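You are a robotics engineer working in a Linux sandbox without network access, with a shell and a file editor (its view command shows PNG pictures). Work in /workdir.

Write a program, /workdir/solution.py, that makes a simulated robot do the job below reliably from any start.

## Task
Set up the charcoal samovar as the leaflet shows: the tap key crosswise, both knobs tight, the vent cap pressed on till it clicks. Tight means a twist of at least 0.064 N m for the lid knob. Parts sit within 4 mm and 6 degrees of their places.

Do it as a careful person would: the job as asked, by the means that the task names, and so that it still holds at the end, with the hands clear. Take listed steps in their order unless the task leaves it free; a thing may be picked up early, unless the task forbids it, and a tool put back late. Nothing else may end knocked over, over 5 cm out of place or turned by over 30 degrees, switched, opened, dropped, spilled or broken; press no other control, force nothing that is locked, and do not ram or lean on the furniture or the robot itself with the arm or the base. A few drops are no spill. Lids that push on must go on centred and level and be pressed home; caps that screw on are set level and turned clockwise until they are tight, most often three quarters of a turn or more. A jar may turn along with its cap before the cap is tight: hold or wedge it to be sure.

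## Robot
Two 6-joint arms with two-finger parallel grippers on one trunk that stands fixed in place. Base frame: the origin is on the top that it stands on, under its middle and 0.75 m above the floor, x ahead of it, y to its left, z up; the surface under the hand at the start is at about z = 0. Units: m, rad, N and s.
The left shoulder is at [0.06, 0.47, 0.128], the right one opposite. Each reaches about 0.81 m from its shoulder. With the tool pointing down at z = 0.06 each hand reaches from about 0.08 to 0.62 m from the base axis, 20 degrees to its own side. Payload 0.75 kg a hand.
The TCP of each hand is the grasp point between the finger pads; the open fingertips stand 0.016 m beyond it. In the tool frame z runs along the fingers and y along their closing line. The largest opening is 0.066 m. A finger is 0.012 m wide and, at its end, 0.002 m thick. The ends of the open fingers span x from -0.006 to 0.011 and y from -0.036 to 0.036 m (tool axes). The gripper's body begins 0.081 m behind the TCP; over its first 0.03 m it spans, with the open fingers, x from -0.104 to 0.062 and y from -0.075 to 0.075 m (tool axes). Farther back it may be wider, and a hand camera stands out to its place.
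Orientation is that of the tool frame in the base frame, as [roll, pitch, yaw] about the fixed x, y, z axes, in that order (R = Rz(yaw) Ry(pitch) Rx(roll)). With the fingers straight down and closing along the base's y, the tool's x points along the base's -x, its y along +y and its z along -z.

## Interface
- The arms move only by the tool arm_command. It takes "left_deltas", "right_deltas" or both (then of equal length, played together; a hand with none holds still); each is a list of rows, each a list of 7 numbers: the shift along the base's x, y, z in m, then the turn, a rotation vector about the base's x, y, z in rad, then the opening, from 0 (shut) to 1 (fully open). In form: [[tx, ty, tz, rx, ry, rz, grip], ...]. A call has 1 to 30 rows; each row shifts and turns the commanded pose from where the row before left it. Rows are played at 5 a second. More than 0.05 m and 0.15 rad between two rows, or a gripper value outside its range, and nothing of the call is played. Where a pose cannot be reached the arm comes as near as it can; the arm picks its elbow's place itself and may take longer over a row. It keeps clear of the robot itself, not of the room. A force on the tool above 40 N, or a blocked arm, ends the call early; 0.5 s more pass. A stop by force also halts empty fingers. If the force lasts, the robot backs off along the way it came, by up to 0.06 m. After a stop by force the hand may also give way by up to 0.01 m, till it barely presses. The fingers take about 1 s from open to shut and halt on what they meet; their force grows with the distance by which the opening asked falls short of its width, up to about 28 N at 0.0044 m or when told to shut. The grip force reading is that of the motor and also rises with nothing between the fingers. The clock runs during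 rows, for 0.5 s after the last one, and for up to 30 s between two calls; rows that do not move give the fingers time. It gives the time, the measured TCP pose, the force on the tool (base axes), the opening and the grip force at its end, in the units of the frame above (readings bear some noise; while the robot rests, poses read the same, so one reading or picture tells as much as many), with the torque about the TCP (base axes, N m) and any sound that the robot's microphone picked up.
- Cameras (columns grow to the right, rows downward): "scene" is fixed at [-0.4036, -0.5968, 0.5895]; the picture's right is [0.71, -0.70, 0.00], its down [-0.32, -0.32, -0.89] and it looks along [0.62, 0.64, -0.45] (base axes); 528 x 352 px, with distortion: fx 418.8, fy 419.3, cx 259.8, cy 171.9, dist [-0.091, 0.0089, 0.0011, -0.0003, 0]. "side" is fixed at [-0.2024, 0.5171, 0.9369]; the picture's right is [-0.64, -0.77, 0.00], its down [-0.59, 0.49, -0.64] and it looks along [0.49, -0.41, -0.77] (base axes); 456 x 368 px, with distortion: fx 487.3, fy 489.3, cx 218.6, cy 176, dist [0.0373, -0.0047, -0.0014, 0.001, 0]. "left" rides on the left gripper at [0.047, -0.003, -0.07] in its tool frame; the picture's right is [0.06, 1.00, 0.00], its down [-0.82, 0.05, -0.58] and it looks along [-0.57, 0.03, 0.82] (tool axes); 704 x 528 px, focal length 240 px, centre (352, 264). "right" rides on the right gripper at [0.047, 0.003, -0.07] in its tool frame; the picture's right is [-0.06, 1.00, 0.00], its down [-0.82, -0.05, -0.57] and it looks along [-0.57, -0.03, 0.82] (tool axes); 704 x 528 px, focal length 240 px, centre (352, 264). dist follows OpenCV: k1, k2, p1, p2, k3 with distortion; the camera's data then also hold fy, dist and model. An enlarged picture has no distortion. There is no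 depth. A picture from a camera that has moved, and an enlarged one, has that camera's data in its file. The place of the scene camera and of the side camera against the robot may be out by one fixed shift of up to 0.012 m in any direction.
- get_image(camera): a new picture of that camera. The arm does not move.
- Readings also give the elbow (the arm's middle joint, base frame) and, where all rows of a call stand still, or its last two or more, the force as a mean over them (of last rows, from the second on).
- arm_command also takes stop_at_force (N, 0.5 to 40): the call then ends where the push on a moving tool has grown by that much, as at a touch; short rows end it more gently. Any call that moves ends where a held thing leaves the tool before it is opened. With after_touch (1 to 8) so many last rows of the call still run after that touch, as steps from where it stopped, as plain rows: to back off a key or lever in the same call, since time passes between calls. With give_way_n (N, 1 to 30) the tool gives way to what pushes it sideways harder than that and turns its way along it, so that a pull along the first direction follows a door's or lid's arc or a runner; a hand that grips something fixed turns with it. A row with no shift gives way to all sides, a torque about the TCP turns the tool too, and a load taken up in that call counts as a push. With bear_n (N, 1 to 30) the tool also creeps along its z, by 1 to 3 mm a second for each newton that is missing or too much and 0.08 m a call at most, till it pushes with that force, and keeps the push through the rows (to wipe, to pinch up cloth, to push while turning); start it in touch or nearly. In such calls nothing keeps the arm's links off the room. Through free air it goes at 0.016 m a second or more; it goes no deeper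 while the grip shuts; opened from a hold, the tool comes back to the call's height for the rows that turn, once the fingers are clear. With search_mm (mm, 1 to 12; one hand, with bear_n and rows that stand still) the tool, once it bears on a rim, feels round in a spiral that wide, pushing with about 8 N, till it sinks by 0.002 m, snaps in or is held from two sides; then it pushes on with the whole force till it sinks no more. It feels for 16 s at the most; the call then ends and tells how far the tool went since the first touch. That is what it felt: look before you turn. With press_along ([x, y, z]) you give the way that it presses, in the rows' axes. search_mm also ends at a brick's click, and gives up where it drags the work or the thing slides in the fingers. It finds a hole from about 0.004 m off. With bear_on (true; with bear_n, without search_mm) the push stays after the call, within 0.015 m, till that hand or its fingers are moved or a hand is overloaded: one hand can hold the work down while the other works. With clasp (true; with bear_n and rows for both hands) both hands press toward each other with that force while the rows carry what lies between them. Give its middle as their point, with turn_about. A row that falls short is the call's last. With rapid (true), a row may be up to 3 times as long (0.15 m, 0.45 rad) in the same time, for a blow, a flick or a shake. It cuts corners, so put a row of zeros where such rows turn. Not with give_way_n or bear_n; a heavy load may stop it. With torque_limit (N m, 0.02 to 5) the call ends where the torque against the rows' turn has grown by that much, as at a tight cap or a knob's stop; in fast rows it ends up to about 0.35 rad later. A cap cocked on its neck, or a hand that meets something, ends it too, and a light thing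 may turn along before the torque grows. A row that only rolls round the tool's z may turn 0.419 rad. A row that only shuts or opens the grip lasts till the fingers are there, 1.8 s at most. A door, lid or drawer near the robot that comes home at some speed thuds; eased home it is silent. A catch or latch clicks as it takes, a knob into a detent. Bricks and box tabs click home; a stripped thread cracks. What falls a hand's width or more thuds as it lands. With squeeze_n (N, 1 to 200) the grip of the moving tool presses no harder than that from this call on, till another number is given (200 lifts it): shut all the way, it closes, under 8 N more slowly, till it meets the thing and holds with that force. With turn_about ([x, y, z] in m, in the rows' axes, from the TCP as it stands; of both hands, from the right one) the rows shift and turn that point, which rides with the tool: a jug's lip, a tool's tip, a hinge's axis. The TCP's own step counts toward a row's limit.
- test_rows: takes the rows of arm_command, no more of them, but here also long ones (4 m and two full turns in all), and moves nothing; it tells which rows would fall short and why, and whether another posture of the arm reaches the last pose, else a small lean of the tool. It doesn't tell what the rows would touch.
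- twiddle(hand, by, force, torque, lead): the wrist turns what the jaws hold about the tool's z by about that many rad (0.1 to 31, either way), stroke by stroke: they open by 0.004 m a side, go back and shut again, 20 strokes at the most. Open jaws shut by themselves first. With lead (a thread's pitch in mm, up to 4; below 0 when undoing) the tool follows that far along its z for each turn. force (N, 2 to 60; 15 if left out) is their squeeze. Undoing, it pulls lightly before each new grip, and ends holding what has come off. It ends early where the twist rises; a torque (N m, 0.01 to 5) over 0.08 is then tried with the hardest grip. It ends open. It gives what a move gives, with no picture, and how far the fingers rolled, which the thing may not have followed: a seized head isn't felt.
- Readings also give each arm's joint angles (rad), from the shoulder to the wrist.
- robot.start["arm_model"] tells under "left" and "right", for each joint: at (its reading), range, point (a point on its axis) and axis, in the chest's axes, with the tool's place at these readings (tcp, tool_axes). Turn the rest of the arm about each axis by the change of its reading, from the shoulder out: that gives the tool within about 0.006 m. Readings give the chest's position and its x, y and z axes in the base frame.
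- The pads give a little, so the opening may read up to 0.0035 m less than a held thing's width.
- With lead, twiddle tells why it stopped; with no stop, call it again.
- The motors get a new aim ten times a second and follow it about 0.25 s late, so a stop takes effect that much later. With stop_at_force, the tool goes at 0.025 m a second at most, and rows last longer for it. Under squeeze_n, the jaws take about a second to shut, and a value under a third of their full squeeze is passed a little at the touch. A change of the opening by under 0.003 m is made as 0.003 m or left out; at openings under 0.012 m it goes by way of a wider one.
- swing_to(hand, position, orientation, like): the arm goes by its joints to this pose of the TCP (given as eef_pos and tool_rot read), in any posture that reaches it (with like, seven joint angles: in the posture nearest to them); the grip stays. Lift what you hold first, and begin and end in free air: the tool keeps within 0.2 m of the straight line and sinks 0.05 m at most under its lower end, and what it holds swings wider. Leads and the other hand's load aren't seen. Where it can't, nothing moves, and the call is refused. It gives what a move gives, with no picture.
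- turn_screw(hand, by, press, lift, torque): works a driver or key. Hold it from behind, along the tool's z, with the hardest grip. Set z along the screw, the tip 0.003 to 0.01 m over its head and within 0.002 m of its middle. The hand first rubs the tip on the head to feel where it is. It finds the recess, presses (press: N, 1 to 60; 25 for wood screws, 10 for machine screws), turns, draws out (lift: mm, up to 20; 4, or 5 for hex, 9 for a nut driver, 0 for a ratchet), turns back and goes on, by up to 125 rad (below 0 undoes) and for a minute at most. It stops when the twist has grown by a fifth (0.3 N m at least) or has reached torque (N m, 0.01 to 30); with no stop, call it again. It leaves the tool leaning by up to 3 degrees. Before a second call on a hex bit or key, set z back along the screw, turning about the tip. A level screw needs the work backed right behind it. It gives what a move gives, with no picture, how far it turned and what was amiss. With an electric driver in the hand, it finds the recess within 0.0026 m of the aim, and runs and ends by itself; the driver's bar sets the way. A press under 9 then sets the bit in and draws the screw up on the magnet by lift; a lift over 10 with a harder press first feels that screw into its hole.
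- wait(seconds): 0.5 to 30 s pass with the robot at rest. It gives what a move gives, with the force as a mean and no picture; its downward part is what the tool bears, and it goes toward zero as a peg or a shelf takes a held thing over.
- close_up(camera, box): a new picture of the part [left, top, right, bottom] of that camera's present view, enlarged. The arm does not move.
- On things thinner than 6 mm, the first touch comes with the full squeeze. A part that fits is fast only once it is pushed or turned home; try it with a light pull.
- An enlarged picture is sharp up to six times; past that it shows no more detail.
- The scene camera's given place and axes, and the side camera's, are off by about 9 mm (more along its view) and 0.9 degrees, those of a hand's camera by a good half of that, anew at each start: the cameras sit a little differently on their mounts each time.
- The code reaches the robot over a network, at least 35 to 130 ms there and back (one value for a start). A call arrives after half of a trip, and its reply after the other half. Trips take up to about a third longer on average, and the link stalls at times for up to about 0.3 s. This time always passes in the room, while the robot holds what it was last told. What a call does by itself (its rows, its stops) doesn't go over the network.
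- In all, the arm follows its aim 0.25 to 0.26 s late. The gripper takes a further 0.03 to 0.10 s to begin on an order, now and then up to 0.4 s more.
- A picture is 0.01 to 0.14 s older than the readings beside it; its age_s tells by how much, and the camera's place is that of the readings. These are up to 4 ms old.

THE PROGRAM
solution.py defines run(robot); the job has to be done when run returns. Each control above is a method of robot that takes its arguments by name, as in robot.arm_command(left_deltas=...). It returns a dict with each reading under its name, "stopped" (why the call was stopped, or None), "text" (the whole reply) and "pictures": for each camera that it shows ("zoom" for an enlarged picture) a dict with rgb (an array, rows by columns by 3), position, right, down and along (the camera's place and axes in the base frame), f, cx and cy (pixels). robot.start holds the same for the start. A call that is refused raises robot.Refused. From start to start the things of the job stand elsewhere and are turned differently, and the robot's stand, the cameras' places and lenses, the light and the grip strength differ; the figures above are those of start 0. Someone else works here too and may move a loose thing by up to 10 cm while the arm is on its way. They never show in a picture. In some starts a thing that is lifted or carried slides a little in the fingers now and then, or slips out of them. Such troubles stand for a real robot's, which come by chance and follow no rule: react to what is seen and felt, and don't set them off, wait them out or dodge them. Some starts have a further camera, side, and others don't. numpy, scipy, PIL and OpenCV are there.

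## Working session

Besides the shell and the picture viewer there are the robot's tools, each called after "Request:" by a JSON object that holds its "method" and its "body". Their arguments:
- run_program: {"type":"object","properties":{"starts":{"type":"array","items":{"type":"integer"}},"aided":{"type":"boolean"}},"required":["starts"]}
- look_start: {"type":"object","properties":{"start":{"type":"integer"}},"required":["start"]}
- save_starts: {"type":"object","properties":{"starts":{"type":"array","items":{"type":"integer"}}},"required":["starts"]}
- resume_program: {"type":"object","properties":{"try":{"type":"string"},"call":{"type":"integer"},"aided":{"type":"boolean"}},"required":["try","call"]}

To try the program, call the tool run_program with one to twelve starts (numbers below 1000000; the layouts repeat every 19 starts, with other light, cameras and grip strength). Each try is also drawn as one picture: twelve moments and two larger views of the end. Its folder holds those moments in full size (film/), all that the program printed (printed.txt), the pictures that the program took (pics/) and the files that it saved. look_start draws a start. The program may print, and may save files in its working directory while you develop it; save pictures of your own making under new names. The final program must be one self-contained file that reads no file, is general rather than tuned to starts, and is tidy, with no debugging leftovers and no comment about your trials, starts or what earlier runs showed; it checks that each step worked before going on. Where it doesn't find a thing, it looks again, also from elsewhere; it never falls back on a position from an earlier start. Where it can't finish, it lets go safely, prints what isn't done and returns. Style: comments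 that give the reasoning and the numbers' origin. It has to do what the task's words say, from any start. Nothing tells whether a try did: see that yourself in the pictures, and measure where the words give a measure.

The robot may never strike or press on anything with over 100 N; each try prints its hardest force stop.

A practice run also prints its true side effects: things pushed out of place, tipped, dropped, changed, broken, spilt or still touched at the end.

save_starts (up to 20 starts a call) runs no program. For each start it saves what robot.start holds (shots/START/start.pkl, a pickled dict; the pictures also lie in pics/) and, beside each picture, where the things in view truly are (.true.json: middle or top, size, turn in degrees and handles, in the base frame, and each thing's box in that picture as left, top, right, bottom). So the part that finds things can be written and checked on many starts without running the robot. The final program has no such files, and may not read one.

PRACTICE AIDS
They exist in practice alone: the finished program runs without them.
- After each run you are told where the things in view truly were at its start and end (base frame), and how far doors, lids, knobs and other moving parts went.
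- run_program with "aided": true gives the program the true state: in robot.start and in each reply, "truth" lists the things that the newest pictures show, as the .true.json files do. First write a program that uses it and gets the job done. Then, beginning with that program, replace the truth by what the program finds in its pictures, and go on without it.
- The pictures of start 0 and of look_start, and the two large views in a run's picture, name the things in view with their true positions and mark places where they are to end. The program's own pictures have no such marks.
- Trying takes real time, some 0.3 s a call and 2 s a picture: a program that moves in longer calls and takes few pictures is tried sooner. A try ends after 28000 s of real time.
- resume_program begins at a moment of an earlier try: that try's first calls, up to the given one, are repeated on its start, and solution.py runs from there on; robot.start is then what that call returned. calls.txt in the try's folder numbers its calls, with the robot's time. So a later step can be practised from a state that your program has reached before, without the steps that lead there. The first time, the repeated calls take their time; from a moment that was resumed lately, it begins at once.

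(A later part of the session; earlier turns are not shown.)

Request:
{"method": "run_program", "body": {"starts": [5]}}

```text
start 5: the program ran to its end; ended at 144 s after 129 calls; force stops 0; side effects: none; picture: runs/010_start5/film.png
truly, at the start (base frame, m): tap key middle [0.23, 0.1, 0.041], turned -90.0 degrees; ring lid middle [0.385, 0.197, 0.023], turned -90.0 degrees; samovar crown middle [0.247, 0.253, 0.028], turned 134.0 degrees; small teapot middle [0.459, -0.309, 0.046], turned 124.0 degrees; small teapot lid middle [0.271, -0.252, 0.024], turned -46.0 degrees; lid knob middle [0.093, -0.189, 0.013], turned -136.0 degrees; lid knob middle [0.199, -0.188, 0.02], turned -32.0 degrees; steam vent cap middle [0.28, -0.18, 0.016], turned -48.0 degrees; charcoal samovar middle [0.319, -0.025, 0.125], turned -90.0 degrees; tea board middle [0.325, -0.025, 0.017], turned -90.0 degrees; charcoal samovar leaflet middle [0.59, 0.275, 0.133], turned -90.0 degrees
truly, at the end (base frame, m): tap key middle [0.23, 0.1, 0.041], turned -90.0 degrees; ring lid middle [0.385, 0.197, 0.023], turned -90.0 degrees; samovar crown middle [0.247, 0.253, 0.028], turned 134.0 degrees; small teapot middle [0.459, -0.309, 0.046], turned 124.0 degrees; small teapot lid middle [0.271, -0.252, 0.024], turned -46.0 degrees; lid knob middle [0.093, -0.189, 0.013], turned -136.0 degrees; lid knob middle [0.199, -0.188, 0.02], turned -32.0 degrees; steam vent cap middle [0.28, -0.18, 0.016], turned -48.0 degrees; charcoal samovar middle [0.319, -0.025, 0.125], turned -90.0 degrees; tea board middle [0.325, -0.025, 0.017], turned -90.0 degrees; scrap tray middle [0.085, 0.645, 0.014], turned -90.0 degrees
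[ 0.  0.  0. -0. -0. -0.] 0.19599356601682638 0.3058902090620097 0.29997848256166637 0.199714521254715
left [0.47 5.85 0.04 0.37 2.05 0.55] 0.8
right [ 0.49  2.59  0.15 -0.9   1.31  0.21] 1.6
```

```bash
cd /workdir; ls; ls runs dev src; cat src/a_arm.py; cat src/b_motion.py; cat dev/devlib.py; cat solution.py
```

```text
dev
mont.py
pics
runs
shots
solution.py
src
start0
v
dev:
__pycache__
cal1.py
cal2.py
coll.py
devlib.py
errfit.py
errfit2.py
kin.py
look.py
sfm.py
vw.py
x0.py

runs:
002_start1
003_start5
004_start5
005_start5
006_start5
006_start7
007_start5
008_start5
009_start5
010_start5

src:
a_arm.py
b_motion.py
import itertools

import cv2
import numpy as np
from scipy.optimize import least_squares
from scipy.spatial import ConvexHull
from scipy.spatial.transform import Rotation

MM = 1e-3
DEG = np.pi / 180
UP = np.array([0.0, 0.0, 1.0])
DOWN = np.diag([-1.0, 1.0, -1.0, 1.0])  # fingers straight down, closing along y
FULL_GAP = 0.066


class Trouble(Exception):
    """A step went wrong in a way that a fresh look and another try may mend."""


# ---------------------------------------------------------------- poses (4 x 4 matrices)

def shift(*p):
    T = np.eye(4)
    T[:3, 3] = p if len(p) == 3 else p[0]
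    return T


def turn(vector):
    T = np.eye(4)
    T[:3, :3] = Rotation.from_rotvec(vector).as_matrix()
    return T


def about(axis, angle):
    """The turn about the x, y or z axis (0, 1, 2); many angles give many poses."""
    angle = np.asarray(angle, float)
    T = np.zeros(angle.shape + (4, 4))
    i, j = (axis + 1) % 3, (axis + 2) % 3
    T[..., axis, axis] = T[..., 3, 3] = 1
    T[..., i, i] = T[..., j, j] = np.cos(angle)
    T[..., j, i], T[..., i, j] = np.sin(angle), -np.sin(angle)
    return T


def inv(T):
    return np.linalg.inv(T)


def apply(T, points):
    return np.asarray(points, float) @ T[:3, :3].T + T[:3, 3]


def unit(v):
    return v / np.maximum(np.linalg.norm(v, axis=-1, keepdims=True), 1e-12)


def wrap(angle):
    return (angle + np.pi) % (2 * np.pi) - np.pi


def between(A, B):
    """The shift and the rotation vector that take pose A to pose B, in base axes."""
    rotation = Rotation.from_matrix(B[..., :3, :3] @ np.swapaxes(A[..., :3, :3], -1, -2))
    return np.concatenate([B[..., :3, 3] - A[..., :3, 3], rotation.as_rotvec()], -1)


def moved(T, step):
    """The converse of between."""
    return shift(T[:3, 3] + step[:3]) @ turn(step[3:]) @ shift(-T[:3, 3]) @ T


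def aligning(a, b):
    """The shortest turn that takes direction a to direction b."""
    axis = np.cross(a, b)
    if np.linalg.norm(axis) < 1e-9:
        axis = np.cross(a, [0.6, 0.8, 0.01])
    return turn(unit(axis) * np.arccos(np.clip(unit(a) @ unit(b), -1, 1)))


def tilt_of(T):
    return np.arccos(np.clip(T[2, 2], -1, 1))


def yaw_of(T):
    return np.arctan2(T[1, 0] - T[0, 1], T[0, 0] + T[1, 1])


# ---------------------------------------------------------------- one arm

class Arm:
    """Kinematics of one arm, as its motors read (nominal) and as it truly stands (tool)."""

    # Half the width of the band in which a joint's friction holds it against its motor (rad),
    # measured by stepping each joint's aim to and fro.
    STICTION = np.array([2.5, 16, 7, 4.5, 5.5, 4.5]) * 1e-3
    # The hand cameras' stated places in the tool frame, with more digits than the data sheet's.
    CAMERA = {"left": shift(0.0473, -0.0028, -0.0700) @ turn([-0.4908, -0.4618, 1.4599]),
              "right": shift(0.0473, 0.0030, -0.0704) @ turn([-0.4695, -0.4983, 1.5747])}

    def __init__(self, name, start):
        self.name = name
        model = start["arm_model"][name]
        joints = [0, 1, 3, 4, 5, 6]  # the third of the seven listed joints is rigid
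        point, at = np.array(model["point"]), np.array(model["at"])
        # One arm is the other's mirror image: its waist and both rolls count the other way.
        mirror = np.sign(model["axis"][0][2])
        self.signs = np.array([mirror, 1, 1, mirror, 1, mirror])
        self.shoulder = point[1] + start["chest position"]
        upper = point[3] - point[1]
        self.upper = np.linalg.norm(upper)
        self.crank = np.arccos(upper[2] / self.upper) - at[1]
        self.fore = np.linalg.norm(point[5] - point[3])
        self.hand = np.linalg.norm(model["tcp"] - point[5])
        # Stay off the stops, and off the straight elbow and wrist, where a pose no longer
        # tells the joints where to go.
        self.low, self.high = (np.array(model["range"])[joints] + [0.05, -0.05]).T
        self.low[2], self.low[4] = self.crank + 0.2, 0.2
        self.errors = np.zeros(17)
        self.read(start)
        self.aim = self.q.copy()   # the joint angles that the motors are told
        self.slack = np.zeros(6)   # where each aim lies in its friction band, -1 to 1
        self.opening = 1.0
        self.held = None

    def chain(self, q):
        """Frames of the elbow, the wrist and the tool for one or many sets of joint angles."""
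        q = np.moveaxis(np.asarray(q), -1, 0)
        elbow = (shift(self.shoulder) @ about(2, q[0]) @ about(1, q[1] + self.crank)
                 @ shift(0, 0, self.upper))
        wrist = elbow @ about(1, q[2] - self.crank) @ shift(0, 0, self.fore) @ about(2, q[3])
        return elbow, wrist, wrist @ about(1, q[4]) @ about(2, q[5]) @ shift(0, 0, self.hand)

    def nominal(self, q):
        return self.chain(q)[2]

    def base(self, errors):
        return (shift(self.shoulder + errors[12:15]) @ turn([*errors[15:17], 0])
                @ shift(-self.shoulder))

    def tool(self, q=None, errors=None):
        """The true tool pose. errors: 6 joint zeros, 6 of the camera's mount, 5 of the base."""
        errors = self.errors if errors is None else errors
        return self.base(errors) @ self.nominal((self.q if q is None else q) + errors[:6])

    def mount(self, errors=None):
        errors = self.errors if errors is None else errors
        return moved(self.CAMERA[self.name], errors[6:12])

    def solve(self, T):
        """Joint angles for one or many true tool poses; NaN where out of reach."""
        T = inv(self.base(self.errors)) @ T
        x, y, z = np.moveaxis(T[..., :3, 3] - self.hand * T[..., :3, 2] - self.shoulder, -1, 0)
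        waist, out = np.arctan2(y, x), np.hypot(x, y)
        cosine = (out ** 2 + z ** 2 - self.upper ** 2 - self.fore ** 2) / (2 * self.upper * self.fore)
        bend = np.arccos(np.clip(cosine, -1, 1))
        lean = np.arctan2(out, z) - np.arctan2(self.fore * np.sin(bend),
                                               self.upper + self.fore * np.cos(bend))
        M = about(1, -lean - bend) @ about(2, -waist) @ T
        q = np.stack([waist, lean - self.crank, bend + self.crank,
                      np.arctan2(M[..., 1, 2], M[..., 0, 2]), np.arccos(np.clip(M[..., 2, 2], -1, 1)),
                      np.arctan2(M[..., 2, 1], -M[..., 2, 0])], -1) - self.errors[:6]
        return np.where(((q >= self.low) & (q <= self.high)).all(-1, keepdims=True), q, np.nan)

    def jacobian(self, q, tail=np.eye(4)):
        return between(self.nominal(q) @ tail, self.nominal(q + 1e-5 * np.eye(6)) @ tail).T / 1e-5

    def refined(self, q, pose, tail=np.eye(4)):
        """Joint readings come in steps of 1.5 mrad; a reported pose is finer and mends them."""
        weight = np.array([1 / 0.15e-3] * 3 + [1 / 0.4e-3] * 3)
        J = self.jacobian(q, tail) * weight[:, None]
        miss = between(self.nominal(q) @ tail, pose) * weight
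        return q + np.linalg.solve(J.T @ J + np.eye(6) / 1e-3 ** 2, J.T @ miss)

    def read(self, reply):
        pose = shift(reply[self.name + "_eef_pos"])
        pose[:3, :3] = Rotation.from_euler("xyz", reply[self.name + "_tool_rot"]).as_matrix()
        self.q = self.refined(np.delete(reply[self.name + "_joint angles"], 2) * self.signs, pose)
        self.gap = reply[self.name + "_finger_gap"]


# ---------------------------------------------------------------- moving the arms

class Body:
    """Sends motions to the robot and keeps track of what its motors were told."""

    def __init__(self, robot):
        self.robot = robot
        self.arms = [Arm(name, robot.start) for name in ("left", "right")]
        self.reply = robot.start

    def other(self, arm):
        return self.arms[arm is self.arms[0]]

    def call(self, control, **arguments):
        self.reply = getattr(self.robot, control)(**arguments)
        for arm in self.arms:
            arm.read(self.reply)
        return self.reply

    def sync(self, arm):
        """Tell the arm the pose it stands in, so that its aim is known exactly (in free air)."""
        T = arm.nominal(arm.q)
        arm.aim, arm.slack = arm.q.copy(), np.zeros(6)
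        self.call("swing_to", hand=arm.name, position=T[:3, 3].tolist(),
                  orientation=Rotation.from_matrix(T[:3, :3]).as_euler("xyz").tolist(),
                  like=np.insert(arm.q * arm.signs, 2, 0).tolist())

    def play(self, arm, aims, rest=0, **options):
        """Play one row for each set of joint aims, then rest for so many rows."""
        aims = np.vstack([arm.aim, *aims, *[aims[-1]] * rest])
        poses = arm.nominal(aims)
        rows = np.c_[between(poses[:-1], poses[1:]), np.full(len(aims) - 1, arm.opening)]
        before = arm.q
        for first in range(0, len(rows), 30):
            reply = self.call("arm_command", **{arm.name + "_deltas": rows[first:first + 30].tolist()},
                              **options)
            if reply["stopped"]:
                arm.aim, arm.slack = arm.q.copy(), np.zeros(6)
                return reply["stopped"]
        went = arm.q - before
        arm.slack = np.clip(arm.slack + (aims[-1] - arm.aim - went) / arm.STICTION, -1, 1)
        if len(aims) > 2 + rest:
            last = aims[-1] - aims[max(0, len(aims) - rest - 5)]
            arm.slack = np.where(abs(last) > 2 * arm.STICTION, np.sign(last), arm.slack)
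        else:
            arm.slack = np.where(abs(went) > 1.5e-3, np.sign(went), arm.slack)
        arm.aim = aims[-1]
        return None

    def follow(self, arm, path, speed=1.0, rest=0):
        """Go through the joint-space corners of path; speed 1 is 0.15 m/s or 0.65 rad/s."""
        corners = np.vstack([arm.aim, *path])
        dense = np.vstack([np.linspace(a, b, 30, endpoint=False)
                           for a, b in zip(corners, corners[1:])] + [corners[-1]])
        poses = arm.nominal(dense)
        steps = between(poses[:-1], poses[1:])
        cost = np.max([np.linalg.norm(steps[:, :3], axis=1) / 0.03,
                       np.linalg.norm(steps[:, 3:], axis=1) / 0.13,
                       abs(np.diff(dense, axis=0)).max(1) / 0.15], 0) / speed
        clock = np.r_[0, np.cumsum(cost + 1e-9)]
        ticks = np.linspace(0, clock[-1], int(np.ceil(clock[-1])) + 1)[1:]
        return self.play(arm, np.stack([np.interp(ticks, clock, j) for j in dense.T], 1), rest)

    def nudge(self, arm, step):
        """A small joint step. A joint that turns back first has its friction band to cross."""
        step = np.where(abs(step) > 0.7e-3, step, 0)
        cross = np.where(step != 0, np.sign(step) - arm.slack, 0) * arm.STICTION
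        return self.play(arm, [arm.aim + step + cross])
import glob
for _f in sorted(glob.glob('/workdir/src/*.py')): exec(compile(open(_f).read(),_f,'exec'))
np.set_printoptions(precision=2,suppress=True,linewidth=200)
import pickle,os,sys,time
import sys; sys.path.insert(0,'/workdir/dev')
from devlib import *
def run(robot):
    b=Body(robot); f=open('out.txt','w'); rng=np.random.default_rng(0); log=[]
    L,R=b.arms
    print(between(R.nominal(R.q),R.nominal(R.solve(R.nominal(R.q))))*1e3,R.crank,R.upper,R.fore,R.hand)
    for a in b.arms: b.sync(a); print(a.name,(a.q-a.aim)*1e3,b.reply['time_s'])
    b.follow(L,[L.solve(shift(.25,.47,.32)@DOWN)])
    a=R
    for k in range(14):
        if k%2: T=shift(rng.uniform(.25,.34),rng.uniform(-.1,-.04),.29)@about(2,rng.uniform(.8,1.2))@about(1,-rng.uniform(.5,.8))@DOWN
        else: T=shift(rng.uniform(.15,.22),rng.uniform(-.3,-.2),.12)@about(2,rng.uniform(0,1.2))@DOWN
        q=a.solve(T); hi=a.solve(shift(.2,-.25,.3)@about(2,1)@DOWN)
        b.follow(a,[hi,q]); print(k,'q',q,'bias',(a.q-a.aim)*1e3,a.slack,file=f)
        for i in range(8):
            st=q-a.q; q0=a.q; a0=a.aim; s0=a.slack; b.nudge(a,st); e=between(T,a.nominal(a.q)); log.append((q,st,a.aim-a0,a.q-q0,s0,a.q-a.aim))
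            print('   ',e[:3]*1e3,e[3:]/DEG,(a.q-q)*1e3,(a.q-a.aim)*1e3,file=f)
    pickle.dump(log,open('log.pkl','wb'))
```

```bash
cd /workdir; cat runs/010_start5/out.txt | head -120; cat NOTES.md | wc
```

```text
0 q [ 0.97 -0.33  2.28  0.    1.19  0.92] bias [ -4.48  22.25  -8.46   2.25  10.09 -13.98] [-1.   -1.    1.   -0.67 -1.    1.  ]
    [-1.52  0.34 -1.56] [-0.09  0.13 -0.09] [ 5.28  1.98  3.92  1.04 -3.37  6.46] [-4.2  24.24 -4.54  4.77  6.72 -7.52]
    [ 0.07 -1.18  0.11] [-0.2  -0.29  0.2 ] [ 2.12 -3.36  2.48 -6.59  0.97  1.05] [ 2.92 20.88 11.94 -1.82 -3.3   2.53]
    [-0.25  1.18 -1.02] [ 0.18  0.32 -0.14] [-1.66  4.67 -0.32  6.85 -3.85 -1.78] [ 1.25 -6.45 11.62 -3.97  3.85  0.75]
    [ 0.34 -0.61  1.14] [ 0.1  -0.1  -0.14] [-2.25 -4.42 -0.32 -0.47  2.25  0.35] [-6.   21.13 11.62  4.56 -4.9  -7.9 ]
    [ 0.45  0.45 -2.12] [-0.49  0.1  -0.08] [ 2.3  10.76 -1.61 -3.58 -1.08  5.11] [-3.7  -0.11 10.33  1.45  5.02 -3.14]
    [-1.07  0.19  1.97] [0.39 0.03 0.03] [ 0.58 -7.97 -0.26  4.59  2.92 -1.68] [ 1.88 23.92 -2.64 -2.96 -3.06  4.18]
    [ 0.22  0.29 -1.97] [ 0.03 -0.04 -0.02] [ 0.16  3.47  4.11 -0.29 -8.37  0.65] [ 1.46 -4.61  1.73  5.75 -0.43 -4.17]
    [ 0.89 -1.25  1.85] [-0.29 -0.21 -0.02] [-1.03 -2.93 -4.11 -6.42  9.15  1.69] [ 0.27 24.46 11.62 -0.38 -2.27 -3.13]
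1 q [ 1.13 -0.08  1.61  0.02  0.93 -0.04] bias [-0.44  2.02  9.72 -2.   19.41  6.52] [ 1.  1. -1.  1. -1. -1.]
    [ 0.36  0.67 -0.62] [ 0.31 -0.12  0.05] [ -0.63  -0.63   5.22   1.76 -10.34  -2.11] [-0.63 33.39 14.95 -0.24  9.06  4.42]
    [ 1.12 -1.71  1.74] [-0.25 -0.41 -0.36] [  1.02  -2.84  -3.12 -13.84   6.78   8.64] [ 1.02 31.17 11.82 -5.08  4.85  4.06]
    [-0.38  1.61 -0.34] [0.37 0.01 0.1 ] [ 1.07  1.25  2.18  3.51 -9.11 -0.93] [  7.09   0.43   0.01 -10.57   6.74  12.13]
    [ 1.42 -1.54 -1.54] [-0.34 -0.04 -0.28] [-2.54 -0.24  3.26 -4.83  1.94  2.72] [ 4.55 32.19 17.27 -6.41 -2.32  5.85]
    [-0.98  0.43  1.44] [0.23 0.23 0.4 ] [ -1.91  -0.78  -3.03  12.09   2.14 -10.68] [-2.36 31.64 14.24 -3.32 10.81  4.17]
    [0.11 1.12 0.97] [ 0.1  -0.46 -0.04] [  4.36   1.03  -2.34 -10.18  -3.76   5.78] [ 2.    1.45 -2.1  -4.5   7.06  0.95]
    [-0.8  -0.9  -1.19] [-0.43  0.46 -0.06] [-0.48  1.42 -1.8   3.28 10.54  1.24] [  6.51  34.87  -3.9  -10.22   6.59  11.19]
    [ 1.54 -0.58  0.89] [ 0.32 -0.14 -0.18] [-3.73 -2.68  2.56  0.6  -5.91 -0.83] [ 3.26 32.19 -1.34 -0.62 11.69 10.37]
2 q [ 1.01 -0.24  2.2   0.    1.18 -0.11] bias [-3.04 -3.12 -9.09  0.05 17.35  4.42] [ 1.  1.  1. -1. -1. -1.]
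    [-0.22 -0.33 -1.45] [-0.04 -0.08 -0.08] [ 1.16  0.53  4.72 -1.61 -5.45  3.13] [-1.88 -2.59 -4.37 -1.61 11.9   7.55]
    [-1.58  0.46 -1.56] [-0.13  0.41  0.02] [ 2.29  4.48  1.37  5.29 -0.11 -0.16] [ 5.41  1.36 11.   -5.32  0.8   7.38]
    [ 0.81 -0.21  3.27] [ 0.7  -0.39  0.03] [ -3.63 -12.77   0.42   0.9   -1.54  -4.51] [ 1.78 20.59 11.42  4.58 -0.64  3.04]
    [-0.05  0.27 -1.14] [-0.34 -0.04  0.03] [ 3.51  5.3  -0.97 -4.03  0.31  4.5 ] [ 0.29 -6.11 10.03  0.54 -0.33 -1.46]
    [-1.15  0.35 -0.27] [0.12 0.29 0.03] [ 0.32 -0.09  1.06  5.81 -0.06 -2.44] [ 5.61 25.8  -1.52 -2.65 -0.7   5.1 ]
    [ 1.18 -0.79  1.4 ] [ 0.17 -0.3  -0.19] [-3.22 -5.53  0.23 -3.08  0.04  1.28] [ 2.07 20.37 12.71  3.27 -0.6  -2.62]
    [-0.63  0.04 -1.88] [-0.33  0.52  0.04] [-1.38  8.09 -0.92  4.99  2.61 -3.9 ] [-4.31 -3.55 11.56 -0.74  1.98  2.47]
    [0.57 1.15 0.77] [ 0.25 -0.8   0.14] [  7.6   -4.16   1.27 -10.31  -8.2    9.11] [ 3.29 24.29 -0.02 -2.05  4.77  2.59]
3 q [ 0.9   0.01  1.44  0.13  1.2  -0.26] bias [ 6.38  0.71 12.72 -8.54 11.61  8.21] [-1.  1. -1.  1. -1. -1.]
    [0.89 0.   0.67] [0.2  0.09 0.01] [-3.64  0.99 -2.6   5.17  0.2  -3.7 ] [ 2.75 33.7  10.13 -3.37 11.81  4.51]
    [1.23 0.36 2.67] [ 0.39 -0.54 -0.07] [-0.17 -2.4  -2.76 -3.31 -6.01 -0.01] [-2.42 31.3  -6.63  2.33  5.6  -4.5 ]
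    [-2.02 -0.23 -4.37] [-0.66  0.78  0.16] [1.59 4.67 3.84 3.46 9.   0.37] [-0.67  3.97 -2.78 -3.21  3.6  -4.11]
    [ 1.67 -1.09  0.11] [ 0.12 -0.34 -0.55] [-1.37 -3.43  5.22 -7.   -8.01  7.28] [ 2.97 32.54 16.43 -1.21  6.59  2.79]
    [-0.72  0.57  1.39] [ 0.3  -0.22  0.58] [ -0.26  -2.75   0.75   5.76  -3.17 -11.55] [-2.29 -2.21 17.18 -4.45 -7.58  0.24]
    [ 0.18  0.03 -1.16] [-0.35  0.26 -0.14] [ 0.42  4.61 -4.09 -1.99  6.63  3.86] [-1.62  2.4  13.09  2.56 -0.96 -4.9 ]
    [-0.84  1.02  0.73] [ 0.39 -0.09  0.27] [ 0.88 -2.44  2.76  5.17 -6.18 -4.55] [-1.15 31.96  1.85 -1.27  3.86 -0.44]
    [ 1.14 -1.19 -0.73] [-0.57  0.06 -0.36] [-0.32  3.92 -5.38 -8.49  9.26  6.8 ] [ 2.39  3.87 10.47 -0.76  2.12 -2.64]
4 q [ 0.93 -0.34  2.29  0.    1.19 -0.11] bias [  3.96  21.16 -10.31  -2.4   15.33   7.27] [-1.   -0.08  1.   -0.64 -1.   -1.  ]
    [-0.84  0.42  1.19] [ 0.94 -0.2  -0.24] [ -2.06 -12.93   6.63   7.58  -8.93  -0.66] [ 1.9  22.94 -3.68 -2.18  6.4   6.61]
    [-0.14 -1.23 -2.24] [-0.51 -0.07  0.4 ] [ 2.67  3.88  4.8  -6.74 -2.31 -1.71] [-0.43 -5.18 15.12  0.08 -6.92  5.56]
    [-0.84  0.27  1.74] [0.35 0.17 0.05] [-1.67 -5.6  -1.51  6.58  4.03 -4.95] [ 2.9  21.22 13.6  -2.34 -2.89 -7.34]
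    [ 0.71  0.35 -1.32] [-0.27  0.14 -0.53] [-0.81  7.91 -1.96 -0.91 -0.8   8.72] [-2.91 -2.87 -2.35  5.76  7.31 -7.61]
    [-0.21 -0.39  1.  ] [ 0.1  -0.02 -0.47] [-0.94 -4.01 -0.22  0.83  2.72  6.92] [-3.85 25.12 -2.58 -2.41 -0.97  8.31]
    [ 0.47  0.   -1.11] [-0.23 -0.17  0.45] [ 2.46  3.57  0.99 -5.16 -3.12 -3.4 ] [-1.38 -3.31 -1.37  1.42  6.91  4.91]
    [-0.44 -0.33  1.1 ] [ 0.24 -0.16 -0.34] [ 0.48 -6.85  1.8   0.22  0.09  6.33] [ 4.09 21.84 13.22 -7.35 -4.    2.24]
    [-0.41  0.38 -0.8 ] [-0.01  0.6   0.06] [-4.65  5.8  -1.98  8.86  2.6  -8.94] [-1.04 -4.36 11.24  1.28 -1.49  2.3 ]
5 q [ 1.03  0.    1.44 -0.03  1.19  0.07] bias [-5.62  5.95  7.44  9.53 16.76 -9.53] [ 1.  1. -1. -1. -1.  1.]
    [0.44 0.28 0.2 ] [ 0.24 -0.47 -0.27] [  2.97  -3.23   5.9   -8.78 -10.26   7.97] [-2.64 34.73 13.34  0.76  6.51 -1.56]
    [-1.38  0.18  0.46] [-0.06  0.15  0.25] [ 1.62 -0.33 -1.9   2.97  4.42 -2.78] [ 3.98  2.39 11.44 -5.27 -0.07  4.66]
    [ 1.27 -0.52 -0.94] [-0.19  0.17 -0.02] [-4.07  3.13 -2.07  2.77  3.21 -4.05] [-0.09  5.86 -4.63  6.49 14.13 -8.39]
    [ 0.53 -0.22  0.94] [ 0.24 -0.26 -0.17] [ 0.05 -3.03  2.46 -3.27 -5.23  3.17] [-5.05 34.83 -2.17  3.22  8.9  -5.22]
    [-1.81  0.35  0.13] [0.06 0.37 0.06] [ 1.6  -0.56 -0.66  5.45  3.66  1.23] [-3.5   2.27 11.17 -0.33  1.56  5.  ]
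    [1.27 0.54 0.97] [-0.01 -0.62  0.11] [ 1.8   0.68 -2.06 -8.88 -4.1  -1.15] [ 3.3   3.51  9.77 -0.21  8.46  3.85]
    [-0.79 -0.37 -1.28] [-0.11  0.61 -0.18] [-1.79  1.58 -0.03  7.09  5.55  2.29] [ 1.51  4.41 -2.85 -2.12  3.01 -2.86]
    [-0.26  0.02 -0.99] [-0.29 -0.14  0.13] [ 2.29  1.09  1.13 -4.35  0.82 -0.56] [-1.2  35.36 -1.69  2.53 14.83  5.59]
6 q [ 1.18 -0.26  2.22  0.    1.18  0.4 ] bias [-3.91 -3.69 -6.54 -0.15 13.76 -5.99] [ 1.    1.    1.   -0.41 -1.    1.  ]
    [-0.41  0.08 -0.47] [-0.16  0.03  0.11] [ 1.97  2.22 -0.37 -0.53  0.9   0.17] [-1.94 -1.47 -6.91 -0.53 14.66 -5.82]
    [-0.44  0.66  0.6 ] [ 0.55 -0.11 -0.17] [ 1.04 -5.84  3.25  2.14 -7.07  3.2 ] [ 4.1  24.69 -3.29  2.14  7.6  -2.78]
    [ 1.14 -1.33 -1.45] [-0.48 -0.06  0.19] [-2.9   4.28  1.29 -4.45  1.71 -4.44] [ 1.2  -3.03 12.    6.69 -1.69  1.78]
    [0.04 0.89 1.76] [ 0.37  0.06 -0.17] [-1.52 -3.37 -3.21  3.76  0.98  0.08] [-5.33 25.6   8.78  1.45 10.29 -7.15]
    [-0.05  0.1  -1.48] [-0.28 -0.26  0.  ] [ 5.06  4.12  1.52 -6.57 -2.92  7.52] [-0.27 -2.28 -3.7   3.89  7.37  0.29]
    [-0.78 -0.63  0.65] [ 0.07  0.07 -0.05] [ 0.61 -4.25  1.59  1.71  2.09  0.86] [ 5.34 25.47 11.89 -3.4  -1.55 10.16]
    [ 1.81  0.89 -0.19] [ 0.3  -0.42  0.3 ] [-1.54  0.24  0.49 -5.05 -8.36 -4.76] [ 3.19 -6.29 12.38  0.55  1.09  5.39]
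    [-1.51 -0.46 -1.36] [-0.35  0.65  0.01] [-1.63  5.22  0.11  8.82  4.64 -5.07] [-3.44 -1.31 12.    0.37 -5.27 -8.67]
7 q [ 0.93 -0.12  1.7   0.27  0.8  -0.38] bias [  5.06  -4.01  -0.87 -11.99  16.85  13.59] [-1.  1.  1.  1. -1. -1.]
    [ 1.05  0.46 -1.53] [-0.11  0.06  0.01] [-1.71  4.31 -0.56  1.87 -1.09 -3.12] [  3.36   0.31  -1.43 -10.12  15.76  10.48]
    [-0.05 -0.64  1.21] [ 0.2  -0.05  0.13] [-2.62 -3.07  1.03  6.27 -0.04 -7.11] [-4.27 29.23  0.15  5.15  4.72 -5.63]
    [ 0.69 -0.57 -0.96] [-0.26 -0.11 -0.22] [ 0.68  0.57  0.9  -8.66 -0.16  6.39] [-3.58 -2.2  15.05  5.48  4.59 -8.24]
    [-0.69  1.26 -1.31] [-0.26  0.01  0.12] [ 4.28  3.99 -1.99 -5.19  1.14  3.7 ] [ 0.01  1.22 13.06 -8.71  5.9   4.46]
    [0.59 0.49 1.41] [ 0.32 -0.1  -0.09] [-0.71 -0.27 -1.63  2.06 -3.68 -0.09] [ 4.3  32.95 -2.58 -6.65 11.91  4.37]
    [ 0.39 -1.19  0.84] [-0.17 -0.32 -0.03] [-0.22 -2.93  0.07 -7.06  1.7   1.26] [-0.92 30.29 -2.51 -4.7   2.61  5.72]
    [-0.79  1.27 -0.27] [ 0.44  0.08 -0.05] [ 2.17 -0.7   4.84  5.49 -9.93  0.38] [ 1.47 -2.41  2.26 -8.21  3.68  6.1 ]
    [ 0.9  -0.98 -1.12] [-0.17  0.13 -0.02] [-3.9   0.88  1.09  2.82  2.62 -4.11] [ 2.57 -0.84 17.35  3.61 -4.7   1.61]
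8 q [ 1.04 -0.21  2.17  0.    1.18  0.21] bias [ -5.81  -2.46  -6.77   2.22  12.07 -13.1 ] [ 1.    1.    1.   -0.69 -1.    1.  ]
    [-0.92 -0.02 -1.38] [ 0.06  0.08 -0.31] [ 1.67  0.19  4.78  1.82 -5.13  6.43] [-4.14 -2.27 -1.99  5.43  6.93 -6.67]
    [-0.13 -0.77 -1.06] [-0.11  0.14  0.03] [-1.83  0.95  2.89  1.2  -0.95 -2.8 ] [-0.98 -1.5  14.9   6.63 -5.02 -0.47]
    [-0.03 -0.76  2.3 ] [ 0.15 -0.41  0.09] [ 2.19 -9.17  0.7  -5.17  2.6   2.58] [-3.79 20.57 15.6   1.45 -2.41 -6.89]
    [ 0.1   1.02 -1.68] [0.05 0.49 0.09] [-4.17  7.73 -1.55  8.53 -2.53 -9.06] [-2.96 -3.71 13.35  0.99  6.05 -6.96]
    [-0.29 -0.25  1.5 ] [-0.04 -0.61 -0.43] [  7.5   -6.38   0.87 -10.4    0.73  18.84] [-0.46 21.92  0.23 -0.41 -4.22  2.89]
    [-0.31  0.06 -1.41] [-0.08  0.34  0.03] [-2.12  4.37  0.79  4.75 -0.89 -4.49] [ 2.41 -5.71 15.01 -4.66  5.89  7.4 ]
    [-0.17 -0.04  1.58] [ 0.26 -0.13  0.08] [ 0.17 -5.88  0.07  0.45  0.72 -1.42] [-2.42 20.41 15.09  4.79 -4.39 -3.02]
    [ 0.44  1.   -0.45] [ 0.02 -0.13  0.04] [ 1.78  3.26 -1.59 -1.95 -3.05  1.9 ] [-0.81 -8.33 13.43  2.39  3.56 -1.12]
9 q [ 1.01 -0.14  1.66  0.06  0.96 -0.09] bias [-1.85 -4.76  2.36  1.   14.17 -1.16] [ 1.    1.    0.58  1.   -1.   -1.  ]
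    [ 1.37  0.15 -1.96] [-0.16  0.12 -0.43] [-0.68  4.17  0.71 -4.71 -1.77  8.17] [-2.53 -0.58 14.14  5.29 12.4  -1.99]
    [-0.4   0.05  0.73] [0.06 0.06 0.31] [-1.64 -0.41 -1.84  6.53  2.41 -8.26] [-3.48 31.   12.3   2.81  3.81 -1.25]
    [ 0.6  -0.32  1.75] [ 0.26 -0.41 -0.05] [ 0.05 -3.69  1.08 -4.07 -5.06  0.59] [-3.43 27.72 -0.62  7.75  9.75 -9.66]
    [-0.62  0.71  0.07] [ 0.07 -0.13  0.05] [ 3.15 -0.32  1.02 -2.82 -3.12  2.5 ] [-0.34 -4.59 14.4  -4.08 -4.38 -7.75]
    [ 1.17 -0.03 -0.53] [ 0.18  0.1  -0.14] [-3.77  0.9   1.58  4.16 -4.07 -1.66] [ 0.89 -3.38 15.98  0.08 -8.45 -0.42]
    [-0.43 -0.87 -1.07] [-0.41  0.3   0.01] [-0.68  1.41 -1.44  0.85  8.85 -0.39] [-4.79 28.81 14.54  9.93  0.41 -9.8 ]
    [ 0.56 -1.04 -0.05] [-0.3  -0.11 -0.05] [-0.73 -0.13 -1.19 -4.49  4.7   0.17] [-4.84 28.68 -0.65  5.45 16.11 -9.24]
    [-0.8   1.05  1.18] [0.34 0.01 0.07] [ 1.82 -0.88 -0.88  2.8  -3.2   0.67] [-3.03 27.93 -1.53 -0.75 12.91 -8.74]
10 q [ 1.1  -0.3   2.26  0.    1.19  0.03] bias [-2.11 12.85 -0.66  0.65  6.93  0.2 ] [ 1.   -0.01  1.    0.69 -1.    1.  ]
    [-1.59 -0.84  0.74] [ 0.19  0.02 -0.04] [ 2.8  -8.    4.35  1.9   0.85  2.72] [ 0.69 20.68  4.35  1.9   7.78  2.72]
    [ 1.7   0.47 -0.43] [ 0.1  -0.27  0.36] [-2.55  2.19 -0.39 -3.67 -5.44 -7.49] [ 3.14 -9.13 17.96  4.58  2.33  4.23]
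    [-0.14  0.16  1.68] [ 0.09 -0.07  0.07] [ 1.1  -3.37 -3.08 -0.4   4.51 -0.  ] [-0.76 19.5  15.27 -4.82 -4.15 -4.77]
    [-0.02  0.75 -1.04] [-0.35  0.2  -0.26] [ 1.22  8.54 -3.82  0.33  2.31  5.59] [ 5.47 -3.96 -2.54 -4.09  9.16  0.82]
    [-0.34  0.57  1.17] [0.35 0.05 0.14] [-0.58 -3.83 -0.83  3.78 -0.34 -4.36] [ 4.88 24.21 -3.37 -0.63  8.82  5.46]
    [ 1.25 -1.13 -1.7 ] [-0.04 -0.18 -0.03] [-4.02  0.36  5.82 -3.48 -6.97 -2.09] [ 1.44 -7.43  2.45  4.89  2.19 -5.63]
    [-0.8  -0.28 -0.85] [-0.22  0.24 -0.09] [0.74 2.7  0.68 2.15 1.88 1.45] [-2.81 -5.08 17.13 -1.96 -6.93 -4.18]
    [ 1.18 -0.02  2.68] [ 0.44 -0.26  0.36] [-3.89 -7.93 -2.61 -0.56  1.69 -9.95] [-1.71 18.98 13.84  6.48  5.76 -5.13]
11 q [ 0.94  0.03  1.45  0.06  1.07 -0.1 ] bias [ 4.43 -1.33 16.46 -4.01 12.44  4.95] [-1.  1. -1.  1. -1. -1.]
    [ 1.15  0.84 -1.97] [ 0.21 -0.03 -0.1 ] [ -1.46   2.01   5.41   1.85 -10.65  -0.22] [ 2.96  0.69 21.86 -2.16  1.79  4.73]
    [ 0.7  -0.36  0.76] [-0.17 -0.32  0.23] [-0.54  0.27 -2.74 -3.03  1.83 -5.65] [-2.58 32.96 19.12  3.8  -7.37 -0.7 ]
    [-0.95  0.31  1.67] [ 0.25  0.16 -0.23] [ 1.64 -1.81 -2.51  0.87  2.05  7.  ] [-0.4  30.88  2.61 -4.33  5.68 -2.7 ]
    [ 1.35 -0.7   0.13] [-0.16 -0.27  0.24] [-2.96  0.74 -1.34 -0.52  0.56 -8.76] [ 1.64 -0.38  1.28  4.16  6.24 -2.46]
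    [ 0.34  0.17 -0.92] [-0.03  0.12 -0.28] [ 0.37  1.67  0.49 -1.94 -0.84  6.  ] [-3.   33.28  1.77  2.74  4.84 -5.46]
    [-1.51 -0.06 -0.57] [-0.    0.07 -0.08] [ 3.17 -2.96  5.26 -1.84 -1.76  5.1 ] [-0.19 30.32  6.54 -6.17 -6.52  8.64]
    [ 0.   -1.19 -0.3 ] [0.  0.2 0.4] [ -5.38  -1.92   2.72  10.54   1.97 -13.65] [-0.57 -3.59 23.25  4.38 -4.55 -5.01]
    [1.2  0.73 1.19] [-0.08 -0.26 -0.01] [ 0.59  3.91 -8.35 -4.76  2.86  0.48] [ -4.98   0.31  14.9    8.62   9.31 -13.53]
12 q [ 1.   -0.31  2.27  0.    1.19  0.53] bias [ -1.6   16.43  -0.83   1.56   7.96 -11.2 ] [-0.35 -0.01  1.    0.57 -1.    1.  ]
    [-0.17 -0.87  1.83] [ 0.18 -0.59 -0.14] [  4.4  -11.06   3.06  -7.52  -0.25   9.63] [-0.57 21.25  2.23  1.1   7.71 -1.57]
    [ 0.07  1.23 -1.05] [ 0.34  0.06 -0.18] [-0.92  2.08  1.99  4.48 -8.55  0.51] [ 3.51 -8.67 18.22 -3.42 -0.59  7.94]
    [-0.18 -0.83  1.12] [-0.24  0.1   0.41] [-0.49 -1.22 -2.96 -0.98  8.65 -7.2 ] [-1.99 22.11 15.26  4.6  -2.95  0.23]
    [-0.12  0.97 -0.99] [ 0.35 -0.   -0.31] [-0.1   0.45  3.19  3.51 -8.77  3.95] [-1.59 -9.44  4.45 -0.89 -0.72 -4.82]
    [-0.31 -1.14 -1.35] [-0.71  0.3   0.27] [ 0.4   7.12 -1.33 -2.44  7.41 -3.44] [-1.09 -2.77 17.12  5.66 -4.31  0.74]
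    [-0.19  0.43  2.13] [ 0.23 -0.2  -0.12] [ 2.24 -5.69 -2.69 -0.8   3.1   4.64] [ 0.74 23.54  0.43 -4.14  9.79 -3.61]
    [ 0.62  0.46 -0.51] [ 0.25  0.01 -0.23] [-3.23  0.78  1.18  2.77 -5.48 -0.33] [ 2.51 -7.68  1.6  -1.37  4.31  5.06]
    [ 0.53 -1.31  0.72] [ 0.03 -0.3   0.38] [-1.37 -6.1   2.74 -4.46  0.04 -6.28] [-3.86 18.22 18.34  3.17 -6.66 -0.89]
13 q [ 0.93  0.04  1.4   0.06  1.17 -0.13] bias [ 2.9   0.39 17.06 -4.81  9.65  4.67] [-1.  1. -1.  1. -1. -1.]
    [ 0.92  0.5  -2.1 ] [ 0.07  0.27 -0.06] [-3.01  3.47  2.33  5.4  -3.9  -1.81] [-0.11  3.47 19.4   0.59  5.76  2.86]
    [0.56 0.1  0.83] [-0.19 -0.49 -0.1 ] [  3.52   0.17  -2.5  -11.1   -0.38   4.45] [-1.58 35.64 16.9  -1.51 -5.62 -1.69]
     21     496    2900
```

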